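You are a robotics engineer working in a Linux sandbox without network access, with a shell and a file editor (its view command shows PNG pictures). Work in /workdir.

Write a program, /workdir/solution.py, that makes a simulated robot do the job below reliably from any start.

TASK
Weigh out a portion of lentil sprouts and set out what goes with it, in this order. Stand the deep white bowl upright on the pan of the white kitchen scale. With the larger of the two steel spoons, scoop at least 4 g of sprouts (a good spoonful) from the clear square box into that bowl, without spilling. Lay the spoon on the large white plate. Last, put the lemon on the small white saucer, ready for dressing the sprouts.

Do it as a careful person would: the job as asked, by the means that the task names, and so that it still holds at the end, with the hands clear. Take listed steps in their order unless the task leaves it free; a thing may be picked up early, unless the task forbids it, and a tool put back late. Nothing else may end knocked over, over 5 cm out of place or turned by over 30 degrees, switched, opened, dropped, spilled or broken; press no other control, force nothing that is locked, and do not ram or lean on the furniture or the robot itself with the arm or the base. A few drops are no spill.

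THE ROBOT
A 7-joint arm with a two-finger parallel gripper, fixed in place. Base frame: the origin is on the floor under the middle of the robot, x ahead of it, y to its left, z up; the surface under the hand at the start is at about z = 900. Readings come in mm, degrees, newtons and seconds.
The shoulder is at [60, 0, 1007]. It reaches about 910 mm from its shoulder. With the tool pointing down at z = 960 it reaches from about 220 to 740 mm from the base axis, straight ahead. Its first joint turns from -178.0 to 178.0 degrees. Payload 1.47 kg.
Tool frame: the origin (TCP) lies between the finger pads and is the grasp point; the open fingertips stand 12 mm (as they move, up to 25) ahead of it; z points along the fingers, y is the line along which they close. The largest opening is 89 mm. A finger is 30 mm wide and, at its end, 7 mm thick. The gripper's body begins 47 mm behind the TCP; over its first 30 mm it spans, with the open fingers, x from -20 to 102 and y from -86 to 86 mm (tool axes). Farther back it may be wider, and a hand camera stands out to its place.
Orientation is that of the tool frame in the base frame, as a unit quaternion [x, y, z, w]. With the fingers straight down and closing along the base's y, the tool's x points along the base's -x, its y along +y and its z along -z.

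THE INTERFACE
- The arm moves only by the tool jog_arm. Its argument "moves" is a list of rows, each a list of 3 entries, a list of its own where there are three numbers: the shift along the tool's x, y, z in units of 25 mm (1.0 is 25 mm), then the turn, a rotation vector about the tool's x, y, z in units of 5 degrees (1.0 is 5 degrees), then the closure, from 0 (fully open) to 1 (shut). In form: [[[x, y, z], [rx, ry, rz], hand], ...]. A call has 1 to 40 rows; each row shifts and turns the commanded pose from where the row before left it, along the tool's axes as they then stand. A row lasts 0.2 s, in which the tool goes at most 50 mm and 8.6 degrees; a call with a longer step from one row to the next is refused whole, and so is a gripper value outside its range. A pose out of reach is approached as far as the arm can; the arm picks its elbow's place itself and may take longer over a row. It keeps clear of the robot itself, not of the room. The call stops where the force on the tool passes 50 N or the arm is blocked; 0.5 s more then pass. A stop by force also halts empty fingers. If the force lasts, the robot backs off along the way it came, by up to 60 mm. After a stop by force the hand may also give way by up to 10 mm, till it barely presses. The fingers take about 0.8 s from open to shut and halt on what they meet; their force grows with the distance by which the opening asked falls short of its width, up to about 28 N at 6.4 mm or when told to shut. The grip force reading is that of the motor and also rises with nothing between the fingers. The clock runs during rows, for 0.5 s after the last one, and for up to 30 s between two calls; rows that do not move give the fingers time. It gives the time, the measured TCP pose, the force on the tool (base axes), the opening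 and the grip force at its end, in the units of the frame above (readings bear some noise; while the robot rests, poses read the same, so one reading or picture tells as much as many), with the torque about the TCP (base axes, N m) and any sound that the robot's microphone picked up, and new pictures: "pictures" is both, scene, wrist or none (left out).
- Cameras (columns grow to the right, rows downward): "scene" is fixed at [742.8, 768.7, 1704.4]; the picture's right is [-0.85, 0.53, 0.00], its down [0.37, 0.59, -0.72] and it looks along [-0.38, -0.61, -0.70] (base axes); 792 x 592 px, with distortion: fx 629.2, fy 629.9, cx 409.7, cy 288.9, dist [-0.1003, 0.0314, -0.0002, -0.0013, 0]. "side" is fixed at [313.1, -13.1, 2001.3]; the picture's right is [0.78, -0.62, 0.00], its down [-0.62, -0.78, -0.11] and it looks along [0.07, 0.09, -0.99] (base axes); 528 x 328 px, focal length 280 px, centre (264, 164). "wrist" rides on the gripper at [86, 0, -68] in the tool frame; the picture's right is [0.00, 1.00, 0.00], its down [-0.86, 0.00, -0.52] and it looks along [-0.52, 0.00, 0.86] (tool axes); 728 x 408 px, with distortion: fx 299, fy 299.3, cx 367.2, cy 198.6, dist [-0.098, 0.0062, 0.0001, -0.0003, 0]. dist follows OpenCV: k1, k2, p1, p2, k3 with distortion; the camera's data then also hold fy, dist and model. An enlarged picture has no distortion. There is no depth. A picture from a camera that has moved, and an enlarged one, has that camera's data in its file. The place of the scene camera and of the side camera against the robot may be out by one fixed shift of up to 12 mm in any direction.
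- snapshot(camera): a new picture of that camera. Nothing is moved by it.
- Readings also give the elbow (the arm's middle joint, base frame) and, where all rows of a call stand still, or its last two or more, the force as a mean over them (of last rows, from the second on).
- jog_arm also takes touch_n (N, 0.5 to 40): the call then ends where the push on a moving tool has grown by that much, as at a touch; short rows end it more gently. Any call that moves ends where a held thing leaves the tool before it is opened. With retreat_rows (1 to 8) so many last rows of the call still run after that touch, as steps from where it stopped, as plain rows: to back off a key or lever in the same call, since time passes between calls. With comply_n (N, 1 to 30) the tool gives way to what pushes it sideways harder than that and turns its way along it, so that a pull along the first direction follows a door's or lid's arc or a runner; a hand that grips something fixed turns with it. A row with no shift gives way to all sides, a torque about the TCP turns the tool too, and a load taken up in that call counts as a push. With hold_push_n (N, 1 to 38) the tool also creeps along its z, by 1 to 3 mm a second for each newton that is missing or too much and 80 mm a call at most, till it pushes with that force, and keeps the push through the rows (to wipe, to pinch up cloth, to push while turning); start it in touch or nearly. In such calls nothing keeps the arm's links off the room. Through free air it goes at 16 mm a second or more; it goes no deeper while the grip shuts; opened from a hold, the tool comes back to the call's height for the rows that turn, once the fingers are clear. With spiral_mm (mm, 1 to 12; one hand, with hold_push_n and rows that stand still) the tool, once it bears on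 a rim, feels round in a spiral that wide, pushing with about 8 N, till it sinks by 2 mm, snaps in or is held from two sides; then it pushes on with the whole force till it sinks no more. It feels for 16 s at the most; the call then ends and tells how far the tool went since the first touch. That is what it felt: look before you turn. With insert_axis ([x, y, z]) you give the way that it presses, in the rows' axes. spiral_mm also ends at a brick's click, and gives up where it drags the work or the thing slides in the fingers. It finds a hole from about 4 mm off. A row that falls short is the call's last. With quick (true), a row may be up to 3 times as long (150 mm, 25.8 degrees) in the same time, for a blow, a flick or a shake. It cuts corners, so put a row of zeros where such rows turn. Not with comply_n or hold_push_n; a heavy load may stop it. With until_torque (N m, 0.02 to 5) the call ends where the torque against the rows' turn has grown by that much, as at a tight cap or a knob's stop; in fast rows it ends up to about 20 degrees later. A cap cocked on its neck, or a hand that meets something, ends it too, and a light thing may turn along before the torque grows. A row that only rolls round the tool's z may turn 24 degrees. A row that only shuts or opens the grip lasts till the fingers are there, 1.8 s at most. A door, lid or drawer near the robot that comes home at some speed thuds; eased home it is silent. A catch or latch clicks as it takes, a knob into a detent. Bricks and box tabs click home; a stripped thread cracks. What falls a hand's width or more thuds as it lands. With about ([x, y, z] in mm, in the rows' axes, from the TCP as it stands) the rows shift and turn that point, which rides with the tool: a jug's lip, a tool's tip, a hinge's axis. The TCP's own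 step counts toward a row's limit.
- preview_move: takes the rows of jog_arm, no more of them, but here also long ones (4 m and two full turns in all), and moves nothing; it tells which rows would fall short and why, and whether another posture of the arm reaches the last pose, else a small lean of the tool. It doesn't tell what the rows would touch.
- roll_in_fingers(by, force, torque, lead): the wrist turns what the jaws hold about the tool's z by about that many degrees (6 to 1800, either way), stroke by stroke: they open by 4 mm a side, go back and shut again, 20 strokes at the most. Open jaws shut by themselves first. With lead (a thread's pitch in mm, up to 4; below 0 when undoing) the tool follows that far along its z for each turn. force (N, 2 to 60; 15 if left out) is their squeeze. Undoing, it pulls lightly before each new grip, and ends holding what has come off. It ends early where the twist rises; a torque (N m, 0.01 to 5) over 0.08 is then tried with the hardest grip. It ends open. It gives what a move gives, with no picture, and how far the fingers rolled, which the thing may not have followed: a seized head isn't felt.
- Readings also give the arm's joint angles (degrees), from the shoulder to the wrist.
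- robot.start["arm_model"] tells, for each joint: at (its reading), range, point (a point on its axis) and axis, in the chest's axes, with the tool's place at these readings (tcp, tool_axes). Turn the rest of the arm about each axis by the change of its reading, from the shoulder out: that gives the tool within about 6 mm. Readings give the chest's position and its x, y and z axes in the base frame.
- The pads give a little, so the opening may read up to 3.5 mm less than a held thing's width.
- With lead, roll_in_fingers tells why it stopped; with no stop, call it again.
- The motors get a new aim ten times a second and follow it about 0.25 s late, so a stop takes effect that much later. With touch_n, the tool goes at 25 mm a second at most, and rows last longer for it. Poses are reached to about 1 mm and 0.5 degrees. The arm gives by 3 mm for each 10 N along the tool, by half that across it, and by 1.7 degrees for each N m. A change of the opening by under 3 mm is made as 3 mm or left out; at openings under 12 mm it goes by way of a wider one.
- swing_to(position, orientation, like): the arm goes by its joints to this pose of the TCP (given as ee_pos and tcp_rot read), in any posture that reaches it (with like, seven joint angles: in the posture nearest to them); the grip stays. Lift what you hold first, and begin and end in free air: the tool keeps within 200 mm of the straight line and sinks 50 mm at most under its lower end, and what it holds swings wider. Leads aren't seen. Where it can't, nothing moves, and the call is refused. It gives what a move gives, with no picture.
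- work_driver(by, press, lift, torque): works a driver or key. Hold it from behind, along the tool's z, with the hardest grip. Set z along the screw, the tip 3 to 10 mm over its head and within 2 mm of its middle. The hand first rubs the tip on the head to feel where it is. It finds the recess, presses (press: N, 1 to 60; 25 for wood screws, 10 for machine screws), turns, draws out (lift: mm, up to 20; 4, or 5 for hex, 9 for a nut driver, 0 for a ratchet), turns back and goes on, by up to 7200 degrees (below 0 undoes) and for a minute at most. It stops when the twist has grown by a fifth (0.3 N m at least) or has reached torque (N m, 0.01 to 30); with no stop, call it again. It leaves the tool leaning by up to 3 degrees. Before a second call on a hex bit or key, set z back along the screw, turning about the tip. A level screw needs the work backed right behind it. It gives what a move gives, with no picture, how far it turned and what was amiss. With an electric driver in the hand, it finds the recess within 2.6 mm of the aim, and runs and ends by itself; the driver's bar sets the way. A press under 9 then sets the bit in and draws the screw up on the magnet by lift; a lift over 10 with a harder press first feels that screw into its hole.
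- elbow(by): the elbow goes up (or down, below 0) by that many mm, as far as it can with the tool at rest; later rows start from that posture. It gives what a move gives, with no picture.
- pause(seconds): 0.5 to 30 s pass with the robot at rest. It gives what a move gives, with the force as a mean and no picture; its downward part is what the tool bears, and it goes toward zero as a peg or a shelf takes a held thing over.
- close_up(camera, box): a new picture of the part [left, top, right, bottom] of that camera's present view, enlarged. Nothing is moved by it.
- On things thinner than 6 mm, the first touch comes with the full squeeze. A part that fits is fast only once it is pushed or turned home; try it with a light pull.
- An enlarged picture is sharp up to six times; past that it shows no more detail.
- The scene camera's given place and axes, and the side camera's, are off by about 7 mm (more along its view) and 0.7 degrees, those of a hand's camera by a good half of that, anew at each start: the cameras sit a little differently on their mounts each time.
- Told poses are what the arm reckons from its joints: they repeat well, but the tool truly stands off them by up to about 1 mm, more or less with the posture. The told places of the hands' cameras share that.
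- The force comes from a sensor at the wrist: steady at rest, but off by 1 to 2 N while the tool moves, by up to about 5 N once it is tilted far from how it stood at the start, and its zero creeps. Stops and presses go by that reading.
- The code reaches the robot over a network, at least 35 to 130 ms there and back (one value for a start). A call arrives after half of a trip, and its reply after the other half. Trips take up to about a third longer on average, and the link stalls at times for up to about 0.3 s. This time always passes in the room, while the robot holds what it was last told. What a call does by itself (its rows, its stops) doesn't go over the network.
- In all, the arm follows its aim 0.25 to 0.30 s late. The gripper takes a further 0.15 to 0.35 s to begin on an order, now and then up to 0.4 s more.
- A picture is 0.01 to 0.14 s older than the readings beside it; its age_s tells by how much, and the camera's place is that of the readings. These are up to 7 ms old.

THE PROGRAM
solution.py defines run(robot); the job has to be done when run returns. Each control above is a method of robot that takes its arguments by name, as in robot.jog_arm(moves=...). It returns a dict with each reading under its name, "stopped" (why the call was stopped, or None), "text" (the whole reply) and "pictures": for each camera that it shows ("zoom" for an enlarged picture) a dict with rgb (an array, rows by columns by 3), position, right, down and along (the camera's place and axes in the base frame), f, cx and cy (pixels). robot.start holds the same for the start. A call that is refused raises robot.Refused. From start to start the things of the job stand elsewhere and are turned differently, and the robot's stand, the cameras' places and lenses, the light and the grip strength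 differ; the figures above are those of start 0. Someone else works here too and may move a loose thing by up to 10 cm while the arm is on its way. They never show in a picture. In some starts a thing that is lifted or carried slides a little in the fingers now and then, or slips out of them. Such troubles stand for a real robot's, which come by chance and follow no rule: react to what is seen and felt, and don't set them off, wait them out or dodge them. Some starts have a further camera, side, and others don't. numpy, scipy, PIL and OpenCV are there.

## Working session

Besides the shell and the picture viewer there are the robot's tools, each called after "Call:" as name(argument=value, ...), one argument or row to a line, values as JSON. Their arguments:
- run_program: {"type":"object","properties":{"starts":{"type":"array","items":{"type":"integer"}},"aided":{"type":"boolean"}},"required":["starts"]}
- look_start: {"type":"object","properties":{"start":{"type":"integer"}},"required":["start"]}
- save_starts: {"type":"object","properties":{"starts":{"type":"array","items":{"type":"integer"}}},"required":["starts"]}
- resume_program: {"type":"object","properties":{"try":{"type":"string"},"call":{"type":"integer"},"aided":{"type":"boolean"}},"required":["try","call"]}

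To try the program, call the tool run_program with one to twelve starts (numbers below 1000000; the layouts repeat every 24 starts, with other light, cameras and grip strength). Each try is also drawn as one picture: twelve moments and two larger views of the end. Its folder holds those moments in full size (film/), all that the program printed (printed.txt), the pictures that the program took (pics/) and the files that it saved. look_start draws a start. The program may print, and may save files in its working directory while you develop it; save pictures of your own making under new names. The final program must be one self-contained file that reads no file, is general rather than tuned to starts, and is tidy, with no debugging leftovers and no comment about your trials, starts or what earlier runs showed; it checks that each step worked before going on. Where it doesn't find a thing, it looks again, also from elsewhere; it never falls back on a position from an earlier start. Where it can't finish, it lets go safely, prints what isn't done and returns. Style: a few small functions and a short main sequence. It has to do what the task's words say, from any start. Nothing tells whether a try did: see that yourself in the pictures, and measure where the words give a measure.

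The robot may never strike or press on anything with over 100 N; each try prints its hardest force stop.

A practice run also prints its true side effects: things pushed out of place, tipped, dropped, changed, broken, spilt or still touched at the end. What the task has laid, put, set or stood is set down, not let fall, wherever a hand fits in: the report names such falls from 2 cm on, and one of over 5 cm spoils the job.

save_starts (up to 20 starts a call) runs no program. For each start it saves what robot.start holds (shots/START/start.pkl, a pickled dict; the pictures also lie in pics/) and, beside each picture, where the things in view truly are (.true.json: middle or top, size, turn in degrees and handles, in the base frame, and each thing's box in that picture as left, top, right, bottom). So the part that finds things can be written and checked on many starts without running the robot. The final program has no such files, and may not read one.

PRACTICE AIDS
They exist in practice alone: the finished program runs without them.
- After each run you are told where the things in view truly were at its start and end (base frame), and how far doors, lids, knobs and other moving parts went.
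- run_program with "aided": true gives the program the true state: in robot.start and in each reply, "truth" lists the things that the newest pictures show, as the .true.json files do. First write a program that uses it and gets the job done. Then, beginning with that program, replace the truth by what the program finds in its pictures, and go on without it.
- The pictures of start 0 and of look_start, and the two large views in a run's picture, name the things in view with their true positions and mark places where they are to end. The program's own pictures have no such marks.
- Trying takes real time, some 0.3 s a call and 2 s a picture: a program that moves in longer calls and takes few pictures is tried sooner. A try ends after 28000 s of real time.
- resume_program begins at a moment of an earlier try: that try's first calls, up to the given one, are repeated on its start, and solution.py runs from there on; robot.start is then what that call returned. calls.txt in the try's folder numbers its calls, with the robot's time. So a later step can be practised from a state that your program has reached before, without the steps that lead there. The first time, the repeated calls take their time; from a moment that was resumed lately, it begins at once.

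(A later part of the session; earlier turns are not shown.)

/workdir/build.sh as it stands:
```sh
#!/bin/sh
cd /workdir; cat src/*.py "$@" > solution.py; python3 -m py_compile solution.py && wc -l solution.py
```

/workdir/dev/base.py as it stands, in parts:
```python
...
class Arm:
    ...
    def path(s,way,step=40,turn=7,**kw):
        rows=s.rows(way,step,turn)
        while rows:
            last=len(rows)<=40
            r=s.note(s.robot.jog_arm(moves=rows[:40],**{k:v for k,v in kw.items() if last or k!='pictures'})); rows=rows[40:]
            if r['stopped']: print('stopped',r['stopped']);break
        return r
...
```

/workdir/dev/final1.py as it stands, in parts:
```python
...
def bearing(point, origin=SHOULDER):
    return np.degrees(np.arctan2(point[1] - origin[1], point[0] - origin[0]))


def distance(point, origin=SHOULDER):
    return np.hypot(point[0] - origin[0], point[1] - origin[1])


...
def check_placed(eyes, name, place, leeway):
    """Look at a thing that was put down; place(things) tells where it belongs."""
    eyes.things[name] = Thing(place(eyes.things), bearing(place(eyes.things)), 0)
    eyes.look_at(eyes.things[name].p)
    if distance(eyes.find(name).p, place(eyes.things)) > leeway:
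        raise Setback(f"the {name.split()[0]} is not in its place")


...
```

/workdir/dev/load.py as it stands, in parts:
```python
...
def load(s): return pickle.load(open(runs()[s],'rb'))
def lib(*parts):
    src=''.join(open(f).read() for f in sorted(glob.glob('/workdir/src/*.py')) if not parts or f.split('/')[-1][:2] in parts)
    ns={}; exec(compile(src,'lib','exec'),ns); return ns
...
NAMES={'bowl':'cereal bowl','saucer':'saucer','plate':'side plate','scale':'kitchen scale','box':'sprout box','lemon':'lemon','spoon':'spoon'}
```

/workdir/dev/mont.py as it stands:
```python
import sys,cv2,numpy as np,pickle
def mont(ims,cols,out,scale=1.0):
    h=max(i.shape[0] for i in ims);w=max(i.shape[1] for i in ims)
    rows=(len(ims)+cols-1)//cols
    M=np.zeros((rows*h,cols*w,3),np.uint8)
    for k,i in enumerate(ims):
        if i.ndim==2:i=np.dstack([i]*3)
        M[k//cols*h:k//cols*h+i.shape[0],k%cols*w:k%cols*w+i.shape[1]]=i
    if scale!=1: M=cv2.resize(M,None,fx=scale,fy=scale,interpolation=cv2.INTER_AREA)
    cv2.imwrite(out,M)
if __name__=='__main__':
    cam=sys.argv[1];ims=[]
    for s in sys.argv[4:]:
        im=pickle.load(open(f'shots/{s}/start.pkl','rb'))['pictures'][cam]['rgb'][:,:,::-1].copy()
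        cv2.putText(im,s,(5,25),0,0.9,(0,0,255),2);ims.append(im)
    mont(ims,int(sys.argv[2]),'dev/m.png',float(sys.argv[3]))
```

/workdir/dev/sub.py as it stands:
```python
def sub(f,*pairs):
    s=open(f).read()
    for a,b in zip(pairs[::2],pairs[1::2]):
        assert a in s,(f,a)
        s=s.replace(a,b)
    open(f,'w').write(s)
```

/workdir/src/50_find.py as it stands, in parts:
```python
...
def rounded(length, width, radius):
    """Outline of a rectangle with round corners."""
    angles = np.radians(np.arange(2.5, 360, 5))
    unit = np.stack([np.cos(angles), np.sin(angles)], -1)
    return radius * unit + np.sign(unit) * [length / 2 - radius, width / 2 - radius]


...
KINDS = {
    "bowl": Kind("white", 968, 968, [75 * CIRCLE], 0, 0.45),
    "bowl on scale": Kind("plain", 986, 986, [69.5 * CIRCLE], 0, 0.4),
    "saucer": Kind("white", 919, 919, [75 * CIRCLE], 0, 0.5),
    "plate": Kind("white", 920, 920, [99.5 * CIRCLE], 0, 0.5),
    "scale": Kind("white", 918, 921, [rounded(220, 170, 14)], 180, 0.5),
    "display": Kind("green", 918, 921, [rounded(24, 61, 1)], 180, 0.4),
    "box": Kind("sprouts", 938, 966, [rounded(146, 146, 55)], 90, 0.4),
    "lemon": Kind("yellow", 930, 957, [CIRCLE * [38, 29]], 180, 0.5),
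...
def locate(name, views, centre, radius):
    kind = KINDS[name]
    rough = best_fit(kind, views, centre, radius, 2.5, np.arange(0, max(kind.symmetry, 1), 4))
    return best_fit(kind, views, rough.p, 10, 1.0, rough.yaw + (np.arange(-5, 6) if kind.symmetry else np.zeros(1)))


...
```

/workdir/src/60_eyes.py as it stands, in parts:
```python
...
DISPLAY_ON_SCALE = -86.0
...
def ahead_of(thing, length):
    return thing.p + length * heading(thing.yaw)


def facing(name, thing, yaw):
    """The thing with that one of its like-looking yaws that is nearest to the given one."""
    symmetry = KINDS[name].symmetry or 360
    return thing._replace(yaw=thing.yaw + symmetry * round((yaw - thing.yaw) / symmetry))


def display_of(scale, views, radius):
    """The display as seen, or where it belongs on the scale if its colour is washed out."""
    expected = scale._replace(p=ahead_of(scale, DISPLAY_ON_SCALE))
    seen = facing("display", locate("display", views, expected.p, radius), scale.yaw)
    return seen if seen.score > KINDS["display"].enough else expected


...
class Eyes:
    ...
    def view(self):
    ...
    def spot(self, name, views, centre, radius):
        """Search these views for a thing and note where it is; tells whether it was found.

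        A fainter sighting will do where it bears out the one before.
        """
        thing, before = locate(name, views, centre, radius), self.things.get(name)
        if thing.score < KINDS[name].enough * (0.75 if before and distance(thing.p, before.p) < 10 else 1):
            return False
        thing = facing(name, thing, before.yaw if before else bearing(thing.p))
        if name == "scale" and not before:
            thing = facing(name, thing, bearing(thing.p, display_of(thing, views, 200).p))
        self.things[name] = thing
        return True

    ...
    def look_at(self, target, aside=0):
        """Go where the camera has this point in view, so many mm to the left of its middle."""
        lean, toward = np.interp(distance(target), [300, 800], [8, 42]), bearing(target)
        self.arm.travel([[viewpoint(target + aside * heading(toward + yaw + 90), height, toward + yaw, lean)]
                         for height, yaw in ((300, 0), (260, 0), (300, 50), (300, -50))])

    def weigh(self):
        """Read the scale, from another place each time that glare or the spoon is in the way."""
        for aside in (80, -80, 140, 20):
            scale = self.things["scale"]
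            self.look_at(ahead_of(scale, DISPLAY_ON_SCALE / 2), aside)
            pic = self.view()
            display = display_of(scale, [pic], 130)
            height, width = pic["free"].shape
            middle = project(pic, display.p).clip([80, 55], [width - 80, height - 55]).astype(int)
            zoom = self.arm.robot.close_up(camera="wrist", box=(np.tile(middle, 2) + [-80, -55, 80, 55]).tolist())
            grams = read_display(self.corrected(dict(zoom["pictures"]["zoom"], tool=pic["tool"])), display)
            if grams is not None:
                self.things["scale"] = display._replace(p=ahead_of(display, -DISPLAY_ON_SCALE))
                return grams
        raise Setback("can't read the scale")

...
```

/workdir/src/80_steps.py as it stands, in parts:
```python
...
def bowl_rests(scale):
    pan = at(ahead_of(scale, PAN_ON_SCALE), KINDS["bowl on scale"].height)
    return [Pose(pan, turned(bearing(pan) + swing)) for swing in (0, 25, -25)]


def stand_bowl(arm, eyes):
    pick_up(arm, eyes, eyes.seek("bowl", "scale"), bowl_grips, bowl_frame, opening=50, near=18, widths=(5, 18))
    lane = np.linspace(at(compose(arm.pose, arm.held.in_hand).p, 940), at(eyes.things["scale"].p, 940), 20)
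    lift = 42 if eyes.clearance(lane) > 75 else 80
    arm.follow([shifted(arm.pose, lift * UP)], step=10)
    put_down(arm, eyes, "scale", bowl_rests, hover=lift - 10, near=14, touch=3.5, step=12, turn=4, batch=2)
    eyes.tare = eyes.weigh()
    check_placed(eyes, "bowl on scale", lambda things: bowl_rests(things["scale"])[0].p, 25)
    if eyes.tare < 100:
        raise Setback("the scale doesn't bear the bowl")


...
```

```bash
cd /workdir && cat dev/load.py dev/sub.py && cat > dev/fp.py <<'EOF'
"""best false score (true thing masked out) per kind in the survey views"""
import sys; sys.path.insert(0,'/workdir/dev')
from load import *
from multiprocessing import Pool
cv2.setNumThreads(1)
src=''.join(open(f).read() for f in sorted(glob.glob('/workdir/src/*.py')))
L={}; exec(compile(src,'lib','exec'),L)
def one(d):
    V=pickle.load(open(d+'/views.pkl','rb'))[:8]; out=[]
    for p in V: p['cues']=L['colour_cues'](p['rgb'],p['free'])
    for name in sys.argv[1].split(','):
        kind=L['KINDS'][name]; t=V[-1]['truth'].get(NAMES[name])
        if t is None: continue
        tc=np.array(t['centre']); ch=L['Chart'](L['SHOULDER']+300*L['heading'](L['bearing'](V[3]['tcp'])),840,2.5)
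        im,seen=L['mosaic'](V,ch,kind.cue,kind.height)
        far=np.linalg.norm((ch.points-tc)[...,:2],axis=-1)>120
        bt=bf=-1
        for yaw in np.arange(0,max(kind.symmetry,1),4):
            k=L['outline_kernel'](kind.parts,yaw,2.5); m=cv2.filter2D(im,-1,k); sh=cv2.filter2D(seen,-1,np.abs(k)/np.abs(k).sum())
            s=m/np.maximum(sh,0.45)
            i=np.argmax(np.where(far,m,-1)); j=np.argmax(np.where(~far,m,-1))
            bf=max(bf,s.flat[i]); bt=max(bt,s.flat[j])
        out.append((name,d[-12:],bt,bf))
    return out
if __name__=='__main__':
    R=sum(Pool(2).map(one,sorted(sum([glob.glob('runs/%s*'%a) for a in sys.argv[2:]],[])),1),[])
    for n in sys.argv[1].split(','):
        S=[r for r in R if r[0]==n]
        print(n,'true',np.percentile([r[2] for r in S],[0,10,50]).round(2),min(S,key=lambda r:r[2])[1],'false',np.percentile([r[3] for r in S],[50,90,100]).round(2),max(S,key=lambda r:r[3])[1])
EOF
time python3 dev/fp.py box,spoon 024 025 029
```

```text
import pickle,glob,numpy as np,cv2,sys
sys.path.insert(0,'/workdir/dev')
from mont import mont
def runs():
    out={}
    for f in sorted(glob.glob('/workdir/runs/01[0-9]_start*/data.pkl')):
        out[int(f.split('start')[1].split('/')[0])]=f
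    return out
def load(s): return pickle.load(open(runs()[s],'rb'))
def lib(*parts):
    src=''.join(open(f).read() for f in sorted(glob.glob('/workdir/src/*.py')) if not parts or f.split('/')[-1][:2] in parts)
    ns={}; exec(compile(src,'lib','exec'),ns); return ns
def prep(L,p):
    if 'free' not in p: p['free']=L['unhidden'](p,L['Pose'](np.array(p['tcp']),L['Rotation'].from_quat(p['rot'])),p['width'])
    p['cues']=L['colour_cues'](p['rgb'],p['free'])
    return p
def cen(t): return np.array(t.get('centre',t.get('top')))
def truths(D):
    T=dict(D['truth0']); T.update(D['survey'][-1]['truth']); return T

NAMES={'bowl':'cereal bowl','saucer':'saucer','plate':'side plate','scale':'kitchen scale','box':'sprout box','lemon':'lemon','spoon':'spoon'}
def sub(f,*pairs):
    s=open(f).read()
    for a,b in zip(pairs[::2],pairs[1::2]):
        assert a in s,(f,a)
        s=s.replace(a,b)
    open(f,'w').write(s)
box true [0.32 0.5  0.62] 029_start148 false [0.32 0.37 0.39] 024_start106
spoon true [0.38 0.51 0.63] 029_start148 false [0.45 0.56 0.58] 024_start103
real	1m17.452s
user	2m22.457s
sys	0m6.183s
```

```bash
cd /workdir && python3 - <<'EOF'
import sys; sys.path.insert(0,'dev')
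from sub import sub
sub('dev/fp.py','bt=bf=-1','bt=bf=(-1,-1,0)','bf=max(bf,s.flat[i]); bt=max(bt,s.flat[j])','bf=max(bf,(m.flat[i],s.flat[i],tuple(ch.points.reshape(-1,3)[i,:2].round()))); bt=max(bt,(m.flat[j],s.flat[j],0))',
"out.append((name,d[-12:],bt,bf))","out.append((name,d[-12:],bt[1],bf[1])); fp=np.array(bf[2]); near=min(V[-1]['truth'].values(),key=lambda t:np.linalg.norm(np.array(t.get('centre',t.get('top')))[:2]-fp)); print(name,d[-12:],'true %.2f %.2f false %.2f %.2f'%(*bt[:2],*bf[:2]),fp,near['name'],np.linalg.norm(np.array(near.get('centre',near.get('top')))[:2]-fp).round(),flush=True)")
EOF
time python3 dev/fp.py box,spoon 024 025 029 | sort
```

```text
box /024_start96 true 0.71 0.71 false 0.17 0.19 [850. 552.] bottle cap 159.0
box /024_start97 true 0.70 0.70 false 0.15 0.15 [852. 472.] bottle cap 142.0
box /024_start98 true 0.48 0.48 false 0.15 0.32 [ -91. 1050.] side plate 428.0
box /024_start99 true 0.67 0.67 false 0.16 0.20 [  44. -693.] sponge 32.0
box /025_start99 true 0.66 0.66 false 0.17 0.36 [  266. -1058.] sponge 403.0
box 024_start100 true 0.57 0.57 false 0.15 0.19 [ 207. 1064.] saucer 380.0
box 024_start101 true 0.63 0.63 false 0.15 0.19 [ 530. -458.] sponge 24.0
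box 024_start102 true 0.66 0.66 false 0.16 0.36 [928. 630.] saucer 362.0
box 024_start103 true 0.57 0.57 false 0.18 0.23 [ 249. 1037.] saucer 370.0
box 024_start104 true 0.60 0.60 false 0.16 0.20 [ 216. 1063.] saucer 314.0
box 024_start105 true 0.55 0.55 false 0.16 0.21 [ 204. 1055.] saucer 362.0
box 024_start106 true 0.58 0.58 false 0.18 0.39 [1136.  102.] kitchen scale tare button 529.0
box 024_start107 true 0.71 0.71 false 0.15 0.16 [833. 552.] bottle cap 147.0
box 025_start108 true 0.48 0.48 false 0.15 0.34 [-136. 1058.] saucer 507.0
box 025_start109 true 0.60 0.60 false 0.19 0.30 [ 341. 1025.] saucer 373.0
box 025_start110 true 0.71 0.71 false 0.17 0.39 [ 728. -872.] sponge 372.0
box 025_start111 true 0.66 0.66 false 0.18 0.25 [867. 636.] saucer 314.0
box 025_start112 true 0.64 0.64 false 0.14 0.22 [873. 640.] saucer 323.0
box 025_start113 true 0.70 0.70 false 0.17 0.28 [852. 602.] bottle cap 161.0
box 025_start114 true 0.61 0.61 false 0.18 0.24 [ 265. 1016.] saucer 358.0
box 025_start115 true 0.55 0.55 false 0.20 0.26 [ 238. 1010.] saucer 325.0
box 025_start116 true 0.63 0.63 false 0.17 0.24 [895. 545.] saucer 292.0
box 025_start118 true 0.56 0.56 false 0.17 0.32 [902. 653.] saucer 304.0
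box 029_start148 true 0.32 0.32 false 0.16 0.33 [1107.  257.] sponge 379.0
box true [0.32 0.5  0.62] 029_start148 false [0.25 0.36 0.39] 024_start106
spoon /024_start96 true 0.54 0.54 false 0.36 0.36 [ 890. -200.] kitchen scale pan 248.0
spoon /024_start97 true 0.70 0.70 false 0.37 0.37 [265.  85.] spoon 132.0
spoon /024_start98 true 0.61 0.61 false 0.33 0.33 [349. 435.] sprout box 116.0
spoon /024_start99 true 0.50 0.50 false 0.31 0.31 [261. -86.] spoon 133.0
spoon /025_start99 true 0.49 0.49 false 0.32 0.32 [ 559. -698.] kitchen scale pan 246.0
spoon 024_start100 true 0.63 0.63 false 0.37 0.37 [ 85. 306.] spoon 127.0
spoon 024_start101 true 0.65 0.65 false 0.37 0.37 [290.   2.] lemon 119.0
spoon 024_start102 true 0.65 0.65 false 0.41 0.41 [285.  35.] lemon 131.0
spoon 024_start103 true 0.67 0.67 false 0.38 0.38 [366. 407.] sprout box 77.0
spoon 024_start104 true 0.70 0.70 false 0.39 0.39 [101. 313.] spoon 128.0
spoon 024_start105 true 0.69 0.69 false 0.42 0.42 [109. 302.] spoon 130.0
spoon 024_start106 true 0.62 0.62 false 0.40 0.40 [359. 310.] spoon 128.0
spoon 024_start107 true 0.64 0.64 false 0.36 0.36 [480.  60.] sprout box 91.0
spoon 025_start108 true 0.60 0.60 false 0.35 0.35 [274. 530.] sprout box 130.0
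spoon 025_start109 true 0.56 0.56 false 0.34 0.45 [909. 557.] kitchen scale pan 344.0
spoon 025_start110 true 0.65 0.65 false 0.38 0.38 [498.  36.] sprout box 73.0
spoon 025_start111 true 0.65 0.65 false 0.38 0.38 [500. 183.] sprout box 72.0
spoon 025_start112 true 0.61 0.61 false 0.39 0.39 [333. 128.] lemon 45.0
spoon 025_start113 true 0.62 0.62 false 0.33 0.33 [502.  75.] sprout box 72.0
spoon 025_start114 true 0.72 0.72 false 0.39 0.39 [137. 359.] spoon 130.0
spoon 025_start115 true 0.58 0.58 false 0.37 0.37 [301. 415.] sprout box 115.0
spoon 025_start116 true 0.66 0.66 false 0.41 0.41 [507. 160.] sprout box 128.0
spoon 025_start118 true 0.64 0.64 false 0.35 0.35 [547. 230.] sprout box 79.0
spoon 029_start148 true 0.38 0.38 false 0.31 0.32 [-323.  645.] side plate 362.0
spoon true [0.38 0.51 0.63] 029_start148 false [0.37 0.41 0.45] 025_start109
real	1m19.234s
user	2m24.718s
sys	0m6.456s
```

```bash
cd /workdir && cat runs/029_start148/printed.txt | head -30; grep -E "see|read|SETBACK|MOVED" runs/029_start148/log.txt | head -70; cat runs/027_start148/printed.txt
```

```text
Setback: can't read the scale
Setback: can't read the scale
Setback: can't read the scale
Setback: can't read the scale
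Setback: can't read the scale
Setback: can't read the scale
Setback: the spoon slipped out of the fingers
Setback: the spoon slipped out of the fingers
Not done: sprouts in the bowl, spoon on the plate, lemon on the saucer
  see bowl r680 v7 0.77 [419. 183.] 0.0 err [-0. -1.]
  see scale r680 v7 0.78 [570. 381.] 45 err [-0. -3.]
  see display r200 v7 0.45 [328. 337.] 112 err None
  see spoon r680 v7 0.43 [196. 372.] 213 err [2. 1.]
  see box r680 v7 0.34 [369. 508.] 45 err [ 2. -1.]
  see plate r680 v7 0.70 [ 24. 536.] 0.0 err [ 2. -1.]
  see lemon r680 v7 0.76 [329. 316.] 63 err [-1. -4.]
  see saucer r680 v7 0.76 [197. 678.] 0.0 err [ 0. -6.]
  see bowl r130 v8 0.78 [419. 180.] 0.0 err [-0. -4.]
  see bowl r30 v9 0.70 [421. 178.] 0.0 err [ 2. -6.]
  see scale r130 v10 0.87 [570. 385.] 45 err [-0.  1.]
  see scale r30 v11 0.87 [570. 385.] 45 err [-0.  1.]
  MOVED cereal bowl [585.0, 398.0, 966.0] 67.0 -> [586.0, 398.0, 952.0] 67.0 tilt 0
  see display r130 v12 0.54 [429. 307.] 121 err None
  read None
  see display r130 v13 0.56 [463. 261.] 131 err None
  read None
  see display r130 v14 0.52 [394. 357.] 121 err None
  read None
  see display r130 v15 0.55 [465. 261.] 121 err None
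  read None
SETBACK can't read the scale
  see bowl r680 v23 0.43 [603. 405.] 0.0 err [17.  7.]
  see bowl r680 v31 0.43 [191. 652.] 0.0 err [-395.  254.]
SETBACK can't find the bowl
  see bowl on scale r130 v32 0.56 [589. 395.] 0.0 err [ 3. -3.]
  see bowl on scale r130 v33 0.54 [587. 396.] 0.0 err [ 1. -2.]
  see bowl on scale r30 v34 0.69 [588. 395.] 0.0 err [ 2. -3.]
  see scale r130 v35 0.87 [570. 384.] 45 err [-0.  0.]
  see scale r30 v36 0.87 [570. 385.] 45 err [-0.  1.]
  MOVED cereal bowl [585.0, 398.0, 967.0] 15.0 -> [585.0, 398.0, 952.0] 16.0 tilt 0
  see display r130 v37 0.55 [429. 308.] 122 err None
  read None
  see display r130 v38 0.55 [462. 261.] 132 err None
  read None
  see display r130 v39 0.54 [395. 356.] 122 err None
  read None
  see display r130 v40 0.57 [402. 342.] 131 err None
  read None
SETBACK can't read the scale
  see bowl r680 v48 0.43 [603. 405.] 0.0 err [18.  7.]
  see bowl r680 v56 0.43 [191. 652.] 0.0 err [-394.  254.]
SETBACK can't find the bowl
  see bowl on scale r130 v57 0.60 [588. 394.] 0.0 err [ 3. -4.]
  see bowl on scale r130 v58 0.54 [586. 395.] 0.0 err [ 1. -3.]
  see bowl on scale r30 v59 0.70 [587. 395.] 0.0 err [ 2. -3.]
  see scale r130 v60 0.87 [570. 385.] 45 err [-0.  1.]
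  see scale r30 v61 0.87 [570. 384.] 45 err [-0.  0.]
  MOVED cereal bowl [585.0, 398.0, 966.0] -33.0 -> [585.0, 398.0, 952.0] -33.0 tilt 0
  see display r130 v62 0.55 [429. 309.] 121 err None
  read None
  see display r130 v63 0.56 [464. 261.] 132 err None
  read None
  see display r130 v64 0.27 [501. 325.] 40 err None
  read 333
  see bowl on scale r130 v65 0.62 [585. 396.] 0.0 err [-0. -2.]
  see spoon r130 v66 0.59 [196. 372.] 213 err [2. 1.]
  see spoon r30 v67 0.56 [196. 372.] 213 err [2. 1.]
  see box r130 v68 0.43 [364. 507.] 45 err [-3. -2.]
  see box r30 v69 0.45 [369. 509.] 42 err [2. 0.]
  see bowl on scale r130 v70 0.69 [584. 396.] 0.0 err [-1. -2.]
  see bowl on scale r30 v71 0.72 [588. 396.] 0.0 err [ 3. -2.]
  see display r130 v72 0.54 [594. 381.] 84 err None
  read None
  see display r130 v73 0.49 [593. 386.] 96 err None
  read None
  see display r130 v74 0.49 [593. 380.] 84 err None
  read None
  see display r130 v75 0.60 [595. 372.] 136 err None
  read None
Setback: lost sight of the box
Setback: can't read the scale
Setback: can't read the scale
Setback: the spoon slipped out of the fingers
Setback: lost sight of the spoon on plate
Setback: lost sight of the spoon on plate
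Not done: sprouts in the bowl, spoon on the plate, lemon on the saucer
```

```bash
cd /workdir && grep -nE "see|read|SETBACK|MOVED|in hand" runs/029_start148/log.txt | sed -n '71,170p'
```

```text
191:  in hand spoon off [ 1.  0. -1.] tilt 5 w 6.7
192:  see bowl on scale r30 v71 0.72 [588. 396.] 0.0 err [ 3. -2.]
196:  in hand spoon off [ 1.  0. -0.] tilt 6 w 6.7
197:  see display r130 v72 0.54 [594. 381.] 84 err None
198:  read None
200:  in hand spoon off [ 1.  0. -0.] tilt 7 w 6.7
201:  see display r130 v73 0.49 [593. 386.] 96 err None
202:  read None
204:  in hand spoon off [-0. -0.  0.] tilt 11 w 6.7
205:  see display r130 v74 0.49 [593. 380.] 84 err None
206:  read None
208:  in hand spoon off [ 0. -0. -1.] tilt 11 w 6.7
209:  see display r130 v75 0.60 [595. 372.] 136 err None
210:  read None
211:SETBACK can't read the scale
220:  MOVED spoon [449.0, 312.0, 1077.0] 36.0 -> [197.0, 373.0, 909.0] -147.0 tilt 0
228:  see spoon r680 v83 0.47 [198. 373.] 214 err [1. 0.]
231:  see spoon r130 v84 0.60 [198. 373.] 214 err [1. 0.]
234:  see spoon r30 v85 0.57 [200. 375.] 213 err [3. 2.]
240:  in hand spoon off [ 1. -0. -0.] tilt 0 w 6.7
241:  see box r130 v86 0.50 [365. 507.] 46 err [-2. -2.]
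244:  in hand spoon off [ 0. -1. -0.] tilt 38 w 6.7
245:  see box r30 v87 0.48 [370. 509.] 41 err [3. 0.]
249:  in hand spoon off [ 0. -0. -1.] tilt 2 w 6.7
250:  see bowl on scale r130 v88 0.67 [584. 396.] 0.0 err [-1. -2.]
253:  in hand spoon off [ 0.  0. -0.] tilt 2 w 6.7
254:  see bowl on scale r30 v89 0.73 [588. 396.] 0.0 err [ 3. -2.]
258:  in hand spoon off [ 1. -0. -1.] tilt 3 w 6.7
259:  see display r130 v90 0.55 [599. 381.] 104 err None
260:  read None
262:  in hand spoon off [-0.  0.  0.] tilt 4 w 6.7
263:  see display r130 v91 0.57 [596. 389.] 102 err None
264:  read None
266:  in hand spoon off [-0. -0.  0.] tilt 5 w 6.7
267:  see display r130 v92 0.56 [600. 379.] 113 err None
268:  read None
270:  in hand spoon off [-1. -0. -0.] tilt 5 w 6.7
271:  see display r130 v93 0.75 [602. 379.] 134 err None
272:  read None
273:SETBACK can't read the scale
282:  MOVED spoon [448.0, 312.0, 1078.0] 36.0 -> [200.0, 375.0, 909.0] -146.0 tilt 0
290:  see spoon r680 v101 0.53 [202. 374.] 214 err [ 2. -1.]
293:  see spoon r130 v102 0.55 [201. 374.] 214 err [ 1. -1.]
296:  see spoon r30 v103 0.58 [202. 375.] 214 err [2. 0.]
302:  in hand spoon off [ 0. -0.  0.] tilt 3 w 6.7
303:  see box r130 v104 0.41 [365. 507.] 46 err [-2. -2.]
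306:  in hand spoon off [ 0. -0. -0.] tilt 40 w 6.7
307:  see box r30 v105 0.46 [374. 509.] 34 err [7. 0.]
311:  in hand spoon off [ 1. -0. -0.] tilt 2 w 6.7
312:  see bowl on scale r130 v106 0.69 [585. 395.] 0.0 err [ 0. -3.]
315:  in hand spoon off [ 1. -0. -0.] tilt 4 w 6.7
316:  see bowl on scale r30 v107 0.73 [589. 396.] 0.0 err [ 4. -2.]
320:  in hand spoon off [ 0. -0. -0.] tilt 6 w 6.7
321:  see display r130 v108 0.50 [599. 380.] 111 err None
322:  read None
324:  in hand spoon off [ 0. -1.  0.] tilt 6 w 6.7
325:  see display r130 v109 0.53 [595. 392.] 102 err None
326:  read None
328:  in hand spoon off [-0. -0. -0.] tilt 6 w 6.7
329:  see display r130 v110 0.49 [600. 385.] 92 err None
330:  read None
332:  in hand spoon off [ 0. -1. -0.] tilt 6 w 6.7
333:  see display r130 v111 0.65 [604. 378.] 132 err None
334:  read None
335:SETBACK can't read the scale
344:  MOVED spoon [448.0, 312.0, 1078.0] 36.0 -> [202.0, 376.0, 909.0] -146.0 tilt 0
352:  see spoon r680 v119 0.46 [203. 376.] 214 err [ 1. -0.]
355:  see spoon r130 v120 0.59 [203. 377.] 214 err [1. 1.]
358:  see spoon r30 v121 0.63 [203. 377.] 214 err [1. 1.]
364:  in hand spoon off [ 1.  0. -0.] tilt 4 w 6.7
365:  see box r130 v122 0.41 [365. 507.] 47 err [-2. -2.]
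368:  in hand spoon off [ 1.  0. -0.] tilt 42 w 6.7
369:  see box r30 v123 0.46 [373. 509.] 34 err [6. 0.]
373:  in hand spoon off [ 1. -1. -0.] tilt 2 w 6.7
374:  see bowl on scale r130 v124 0.70 [586. 396.] 0.0 err [ 1. -2.]
377:  in hand spoon off [ 1. -0. -0.] tilt 4 w 6.7
378:  see bowl on scale r30 v125 0.73 [588. 396.] 0.0 err [ 3. -2.]
382:  in hand spoon off [ 1. -0.  0.] tilt 10 w 6.7
383:  see display r130 v126 0.49 [600. 378.] 107 err None
384:  read None
386:  in hand spoon off [ 2. -0.  0.] tilt 10 w 6.7
387:  see display r130 v127 0.50 [591. 396.] 108 err None
388:  read None
390:  in hand spoon off [ 1. -0.  0.] tilt 10 w 6.7
391:  see display r130 v128 0.51 [602. 374.] 104 err None
392:  read None
394:  in hand spoon off [0. 0. 0.] tilt 10 w 6.7
395:  see display r130 v129 0.50 [615. 383.] 175 err None
396:  read None
397:SETBACK can't read the scale
406:  MOVED spoon [449.0, 313.0, 1079.0] 36.0 -> [204.0, 377.0, 909.0] -147.0 tilt 0
414:  see spoon r680 v137 0.52 [206. 377.] 214 err [ 2. -0.]
417:  see spoon r130 v138 0.63 [205. 377.] 214 err [ 1. -0.]
420:  see spoon r30 v139 0.70 [206. 378.] 213 err [2. 1.]
425:SETBACK the spoon slipped out of the fingers
430:  MOVED spoon [204.0, 377.0, 909.0] -147.0 -> [242.0, 417.0, 909.0] -176.0 tilt 17
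438:  see spoon r680 v147 0.39 [244. 415.] 182 err [ 2. -2.]
441:  see spoon r130 v148 0.51 [244. 417.] 183 err [2. 0.]
444:  see spoon r30 v149 0.38 [244. 417.] 183 err [2. 0.]
448:SETBACK the spoon slipped out of the fingers
```

```bash
cd /workdir && cat > dev/ws.py <<'EOF'
"""scale outline in the weighing views, and reading at the expected place"""
import sys; sys.path.insert(0,'/workdir/dev')
from load import *
from multiprocessing import Pool
cv2.setNumThreads(1)
src=''.join(open(f).read() for f in sorted(glob.glob('/workdir/src/*.py')))
L={}; exec(compile(src,'lib','exec'),L)
def one(d):
    V=pickle.load(open(d+'/views.pkl','rb')); out=[]
    for i,v in enumerate(V):
        if 'zoom' not in v: continue
        v['cues']=L['colour_cues'](v['rgb'],v['free']); t=v['truth']['kitchen scale']; tc=np.array(t['centre']); ty=t['yaw']+90
        old=L['Thing'](*v['things']['scale'])
        f=L['facing']('scale',L['locate']('scale',[v],old.p,130),old.yaw)
        z,dd,r=v['zoom']
        rd=lambda s:L['read_display'](z,s._replace(p=L['ahead_of'](s,-86.)))
        out.append((d[-12:],i,v['held'],'%.2f'%f.score,(f.p-tc)[:2].round(),round(L['wrap'](f.yaw-ty)),(old.p-tc)[:2].round(),round(L['wrap'](old.yaw-ty)),r,rd(f),rd(old)))
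    return out
if __name__=='__main__':
    for r in sum(Pool(2).map(one,sorted(sum([glob.glob('runs/%s*'%a) for a in sys.argv[1:]],[])),1),[]): print(*r)
EOF
time python3 dev/ws.py 024 025 029
```

```text
024_start100 12 None 0.71 [1. 1.] 0 [-0.  1.] 0 333 333 333
024_start100 20 spoon 0.63 [0. 1.] 0 [1. 1.] 0 340 340 340
024_start101 12 None 0.69 [ 3. -0.] 0 [1. 0.] 0 333 333 333
024_start101 20 spoon 0.60 [3. 1.] -1 [2. 5.] 3 340 340 340
024_start102 12 None 0.67 [-1.  3.] 0 [2. 4.] 0 333 333 333
024_start102 20 spoon 0.60 [-0.  4.] -1 [-2.  3.] 0 340 340 340
024_start103 12 None 0.70 [-3.  4.] 0 [-0.  4.] 0 333 333 333
024_start103 20 spoon 0.61 [-3.  6.] -1 [-3.  4.] 0 341 341 341
024_start104 15 None 0.69 [ 2. -1.] 0 [1. 1.] 0 333 333 333
024_start104 23 spoon 0.62 [1. 1.] -1 [ 2. -1.] -1 342 342 342
024_start105 15 None 0.73 [2. 4.] 0 [1. 2.] 0 333 333 333
024_start105 23 spoon 0.65 [2. 4.] 0 [2. 3.] 0 340 340 340
024_start106 12 None 0.74 [ 3. -1.] 0 [-0. -1.] 0 333 333 333
024_start106 20 spoon 0.64 [ 3. -1.] 0 [ 4. -1.] 0 339 339 339
024_start107 15 None 0.69 [0. 3.] 0 [1. 3.] 0 333 333 333
024_start107 23 spoon 0.64 [0. 3.] 0 [-0.  2.] 0 341 341 341
/024_start96 12 None 0.71 [ 1. -1.] 0 [1. 1.] 0 333 333 333
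/024_start96 30 spoon 0.61 [1. 0.] 0 [-1.  4.] 3 341 341 341
/024_start97 12 None 0.69 [2. 4.] 0 [4. 3.] 0 333 333 333
/024_start97 20 spoon 0.47 [-3.  8.] 69 [1. 9.] 3 340 None 340
/024_start98 12 None 0.71 [1. 1.] 0 [1. 2.] 0 333 333 333
/024_start98 20 spoon 0.62 [-1.  1.] 0 [ 6. -4.] -5 339 339 339
/024_start99 15 None 0.71 [-0.  3.] 0 [2. 2.] 0 333 333 333
025_start108 12 None 0.71 [1. 0.] 0 [-2.  0.] 0 333 333 333
025_start108 20 spoon 0.63 [1. 0.] 0 [1. 0.] 0 333 333 333
025_start109 12 None 0.72 [-2. -1.] 0 [-2.  1.] 0 333 333 333
025_start109 30 spoon 0.65 [-2. -1.] 0 [-2. -1.] 0 333 333 333
025_start110 12 None 0.72 [ 3. -0.] 0 [ 3. -0.] 0 333 333 333
025_start110 20 spoon 0.41 [-23.  28.] 91 [2. 5.] 3 333 None 333
025_start111 12 None 0.68 [ 1. -1.] 0 [1. 1.] 0 333 333 333
025_start111 20 spoon 0.57 [1. 1.] -1 [-0. -5.] -3 333 333 333
025_start112 12 None 0.70 [0. 2.] 0 [2. 3.] 0 333 333 333
025_start112 23 spoon 0.37 [-25.  31.] 91 [-1.  8.] 3 333 None 333
025_start113 12 None 0.70 [ 4. -1.] 0 [4. 1.] 0 333 333 333
025_start113 20 spoon 0.62 [ 4. -0.] -1 [2. 4.] 3 333 333 333
025_start114 15 None 0.74 [-0.  3.] 0 [-1.  4.] 0 333 333 333
025_start114 23 spoon 0.64 [-1.  4.] 0 [-0.  4.] 0 333 333 333
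025_start115 12 None 0.72 [-0.  6.] 0 [1. 4.] 0 333 333 333
025_start115 20 spoon 0.63 [-1.  7.] 0 [-0.  5.] 0 333 333 333
025_start116 12 None 0.75 [ 3. -2.] 0 [0. 0.] 0 333 333 333
025_start116 23 spoon 0.61 [ 2. -1.] 0 [ 1. -7.] -3 333 333 333
025_start118 12 None 0.70 [1. 1.] -1 [3. 1.] 0 333 333 333
025_start118 20 spoon 0.64 [1. 2.] -1 [ 1. -3.] -3 333 333 333
/025_start99 15 None 0.71 [0. 2.] 0 [1. 2.] 0 333 333 333
/025_start99 23 spoon 0.36 [ 2. 39.] -89 [-0.  2.] 0 333 None 333
029_start148 12 None 0.74 [ 0. -2.] 0 [-0.  1.] 0 None None None
029_start148 13 None 0.50 [ 0. -2.] 0 [-0.  1.] 0 None None None
029_start148 14 None 0.71 [-1. -0.] 0 [-0.  1.] 0 None None None
029_start148 15 None 0.68 [ 0. -2.] 0 [-0.  1.] 0 None None None
029_start148 37 None 0.73 [ 0. -2.] 0 [-0.  0.] 0 None None None
029_start148 38 None 0.49 [-1. -2.] 1 [-0.  0.] 0 None None None
029_start148 39 None 0.69 [-1. -1.] 0 [-0.  0.] 0 None None None
029_start148 40 None 0.66 [ 0. -2.] 0 [-0.  0.] 0 None None None
029_start148 62 None 0.74 [ 0. -1.] 0 [-0.  1.] 0 None None None
029_start148 63 None 0.49 [-1. -2.] 1 [-0.  1.] 0 None None None
029_start148 64 None 0.69 [-1. -0.] 0 [-0.  1.] 0 333 333 333
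029_start148 72 spoon 0.63 [-0. -1.] 0 [-0.  1.] 0 None None None
029_start148 73 spoon 0.29 [-52.  21.] -13 [-0.  1.] 0 None None None
029_start148 74 spoon 0.65 [-1. -0.] 0 [-0.  1.] 0 None None None
029_start148 75 spoon 0.58 [ 0. -1.] 0 [-0.  1.] 0 None None None
029_start148 90 spoon 0.63 [-0. -1.] 0 [-0.  1.] 0 None None None
029_start148 91 spoon 0.30 [-50.  22.] -13 [-0.  1.] 0 None None None
029_start148 92 spoon 0.66 [-0. -0.] 0 [-0.  1.] 0 None None None
029_start148 93 spoon 0.58 [ 0. -1.] 0 [-0.  1.] 0 None None None
029_start148 108 spoon 0.63 [-0. -1.] 0 [-0.  1.] 0 None None None
029_start148 109 spoon 0.37 [-19. -27.] -10 [-0.  1.] 0 None None None
029_start148 110 spoon 0.66 [-0. -0.] 0 [-0.  1.] 0 None None None
029_start148 111 spoon 0.57 [ 0. -1.] 0 [-0.  1.] 0 None None None
029_start148 126 spoon 0.64 [-0. -1.] 0 [-0.  1.] 0 None None None
029_start148 127 spoon 0.38 [-18. -25.] -11 [-0.  1.] 0 None None None
029_start148 128 spoon 0.68 [-1. -1.] 0 [-0.  1.] 0 None None None
029_start148 129 spoon 0.59 [ 0. -1.] 0 [-0.  1.] 0 None None None
real	0m23.175s
user	0m31.921s
sys	0m1.345s
```

```bash
cd /workdir && python3 - <<'EOF'
import sys; sys.path.insert(0,'dev')
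from sub import sub
sub('src/60_eyes.py',
'''def display_of(scale, views, radius):
    """The display as seen, or where it belongs on the scale if its colour is washed out."""
    expected = scale._replace(p=ahead_of(scale, DISPLAY_ON_SCALE))
    seen = facing("display", locate("display", views, expected.p, radius), scale.yaw)
    return seen if seen.score > KINDS["display"].enough else expected
''',
'''def right_way_round(scale, views):
    """The scale as it is, or turned about if its display shows at the other end."""
    other_end = locate("display", views, ahead_of(scale, -DISPLAY_ON_SCALE), 10)
    return scale._replace(yaw=scale.yaw + 180) if other_end.score > KINDS["display"].enough else scale


def agree(name, one, other):
    return distance(one.p, other.p) < 10 and (abs(one.yaw - other.yaw) < 20 or not KINDS[name].symmetry)
''',
'''        if thing.score < KINDS[name].enough * (0.75 if before and distance(thing.p, before.p) < 10 else 1):
            return False
        thing = facing(name, thing, before.yaw if before else bearing(thing.p))
        if name == "scale" and not before:
            thing = facing(name, thing, bearing(thing.p, display_of(thing, views, 200).p))
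        self.things[name] = thing
''',
'''        thing = facing(name, thing, before.yaw if before else bearing(thing.p))
        if thing.score < KINDS[name].enough * (0.75 if before and agree(name, thing, before) else 1):
            return False
        self.things[name] = right_way_round(thing, views) if name == "scale" and not before else thing
''',
'''            scale = self.things["scale"]
            self.look_at(ahead_of(scale, DISPLAY_ON_SCALE / 2), aside)
            pic = self.view()
            display = display_of(scale, [pic], 130)
''',
'''            self.look_at(ahead_of(self.things["scale"], DISPLAY_ON_SCALE / 2), aside)
            pic = self.view()
            self.spot("scale", [pic], self.things["scale"].p, 130)
            display = self.things["scale"]._replace(p=ahead_of(self.things["scale"], DISPLAY_ON_SCALE))
''',
'''                self.things["scale"] = display._replace(p=ahead_of(display, -DISPLAY_ON_SCALE))
''','')
sub('src/50_find.py','[rounded(146, 146, 55)], 90, 0.4)','[rounded(146, 146, 55)], 90, 0.3)','[rounded(24, 61, 1)], 180, 0.4)','[rounded(24, 61, 1)], 180, 0.5)')
EOF
python3 - <<'EOF'
import json,glob,numpy as np
out=[]
for f in sorted(glob.glob('/workdir/shots/*/pics/*scene*.true.json')):
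    T=json.load(open(f)); T=T if isinstance(T,list) else T.get('things',T)
    for t in T:
        if t['name']=='kitchen scale':
            c=t.get('centre'); out.append(round((t['yaw']+90-np.degrees(np.arctan2(c[1],c[0]-60))+180)%360-180))
print(sorted(out))
EOF
cat > dev/rw.py <<'EOF'
import sys; sys.path.insert(0,'/workdir/dev')
from load import *
from multiprocessing import Pool
cv2.setNumThreads(1)
L=lib()
def one(d):
    V=pickle.load(open(d+'/views.pkl','rb'))[:8]
    for p in V: p['cues']=L['colour_cues'](p['rgb'],p['free'])
    t=V[-1]['truth']['kitchen scale']; s=L['locate']('scale',V,np.array(t['centre']),50); s=L['facing']('scale',s,t['yaw']+90)
    return d[-12:],[round(L['locate']('display',V,L['ahead_of'](s,k*86),10).score,2) for k in (-1,1)]
if __name__=='__main__':
    for r in Pool(2).map(one,sorted(sum([glob.glob('runs/%s*'%a) for a in sys.argv[1:]],[])),1): print(*r)
EOF
python3 dev/rw.py 024 025 029
```

```text
[3, 3, 3, 3, 8, 8, 8, 8, 12, 12, 12, 17, 17, 18, 18, 18, 18, 18, 18, 18, 18, 22, 22, 22, 22, 22]
024_start100 [0.86, 0.0]
024_start101 [0.73, 0.0]
024_start102 [0.77, -0.0]
024_start103 [0.86, 0.0]
024_start104 [0.89, 0.0]
024_start105 [0.83, -0.0]
024_start106 [0.86, 0.0]
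024_start107 [0.74, 0.0]
/024_start96 [0.79, 0.0]
/024_start97 [0.76, 0.0]
/024_start98 [0.75, 0.0]
/024_start99 [0.74, 0.0]
025_start108 [0.86, -0.0]
025_start109 [0.84, -0.0]
025_start110 [0.75, 0.0]
025_start111 [0.85, -0.0]
025_start112 [0.79, 0.0]
025_start113 [0.72, 0.0]
025_start114 [0.9, -0.0]
025_start115 [0.82, 0.0]
025_start116 [0.78, 0.0]
025_start118 [0.88, -0.0]
/025_start99 [0.74, 0.0]
029_start148 [0.13, 0.0]
```

```bash
cd /workdir && cat > dev/fp2.py <<'EOF'
"""false scores in near views"""
import sys; sys.path.insert(0,'/workdir/dev')
from load import *
from multiprocessing import Pool
cv2.setNumThreads(1)
L=lib()
def one(d):
    V=pickle.load(open(d+'/views.pkl','rb')); out=[]
    for i,v in enumerate(V):
        asks=[a for a in v.get('asks',[]) if a[1]==1 and a[3]==130]
        if not asks or v['held']=='spoon': continue
        v['cues']=L['colour_cues'](v['rgb'],v['free'])
        for name in sys.argv[1].split(','):
            t=v['truth'].get(NAMES[name]); c=asks[0][2]
            if t is None or np.linalg.norm((np.array(t['centre'])-c)[:2])<240: continue
            f=L['locate'](name,[v],c,130)
            out.append((name,round(f.score,2),d[-12:],i,asks[0][0],f.p[:2].round()))
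    return out
if __name__=='__main__':
    R=sum(Pool(2).map(one,sorted(sum([glob.glob('runs/%s*'%a) for a in sys.argv[2:]],[])),1),[])
    for n in sys.argv[1].split(','):
        S=sorted([r for r in R if r[0]==n],key=lambda r:-r[1]); print(n,len(S),np.percentile([r[1] for r in S],[50,90,100]))
        for r in S[:5]: print('   ',*r)
EOF
time python3 dev/fp2.py spoon,box,bowl,lemon,saucer,plate 024 025
```

```text
spoon 158 [0.27 0.38 0.5 ]
    spoon 0.5 025_start110 10 scale [ 522. -198.]
    spoon 0.46 024_start107 16 bowl on scale [ 525. -177.]
    spoon 0.46 025_start113 26 saucer [637. 200.]
    spoon 0.46 025_start118 13 bowl on scale [574. -19.]
    spoon 0.44 /024_start97 10 scale [ 523. -258.]
box 112 [0.1   0.316 0.37 ]
    box 0.37 024_start103 26 saucer [193. 604.]
    box 0.37 024_start106 26 saucer [251. 617.]
    box 0.37 025_start110 26 saucer [517. 277.]
    box 0.37 025_start111 28 saucer [583. 408.]
    box 0.36 024_start105 29 saucer [175. 648.]
bowl 124 [0.29 0.39 0.48]
    bowl 0.48 025_start108 26 saucer [271. 749.]
    bowl 0.47 024_start104 29 saucer [135. 748.]
    bowl 0.46 025_start118 26 saucer [655. 458.]
    bowl 0.45 /024_start98 26 saucer [331. 715.]
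    bowl 0.41 024_start102 26 saucer [566. 535.]
lemon 75 [0.38 0.49 0.51]
    lemon 0.51 024_start106 12 display [493. 237.]
    lemon 0.51 /024_start97 23 spoon on plate [248. 365.]
    lemon 0.5 025_start113 23 spoon on plate [270. 358.]
    lemon 0.5 025_start114 26 spoon on plate [ 71. 433.]
    lemon 0.5 025_start115 12 display [435. 290.]
saucer 178 [0.25 0.33 0.41]
    saucer 0.41 024_start104 10 bowl [416. 190.]
    saucer 0.41 /025_start99 10 bowl [ 163. -353.]
    saucer 0.38 024_start107 13 scale [ 576. -161.]
    saucer 0.37 /024_start99 10 bowl [ 137. -336.]
    saucer 0.36 024_start104 13 scale [553. 348.]
plate 177 [0.37 0.54 0.68]
    plate 0.68 024_start105 10 bowl [421. 283.]
    plate 0.66 /025_start99 10 bowl [ 178. -376.]
    plate 0.62 024_start104 10 bowl [441. 205.]
    plate 0.61 /025_start99 11 bowl [ 184. -343.]
    plate 0.6 /024_start99 11 bowl [ 164. -332.]
real	1m28.641s
user	2m40.254s
sys	0m1.974s
```

```bash
cd /workdir && python3 - <<'EOF'
import sys; sys.path.insert(0,'dev')
from sub import sub
sub('src/80_steps.py',
'''    eyes.tare = eyes.weigh()
    check_placed(eyes, "bowl on scale", lambda things: bowl_rests(things["scale"])[0].p, 25)
''','''    check_placed(eyes, "bowl on scale", lambda things: bowl_rests(things["scale"])[0].p, 25)
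    eyes.tare = eyes.weigh()
''')
EOF
./build.sh dev/debug.py
```

```text
929 solution.py
```

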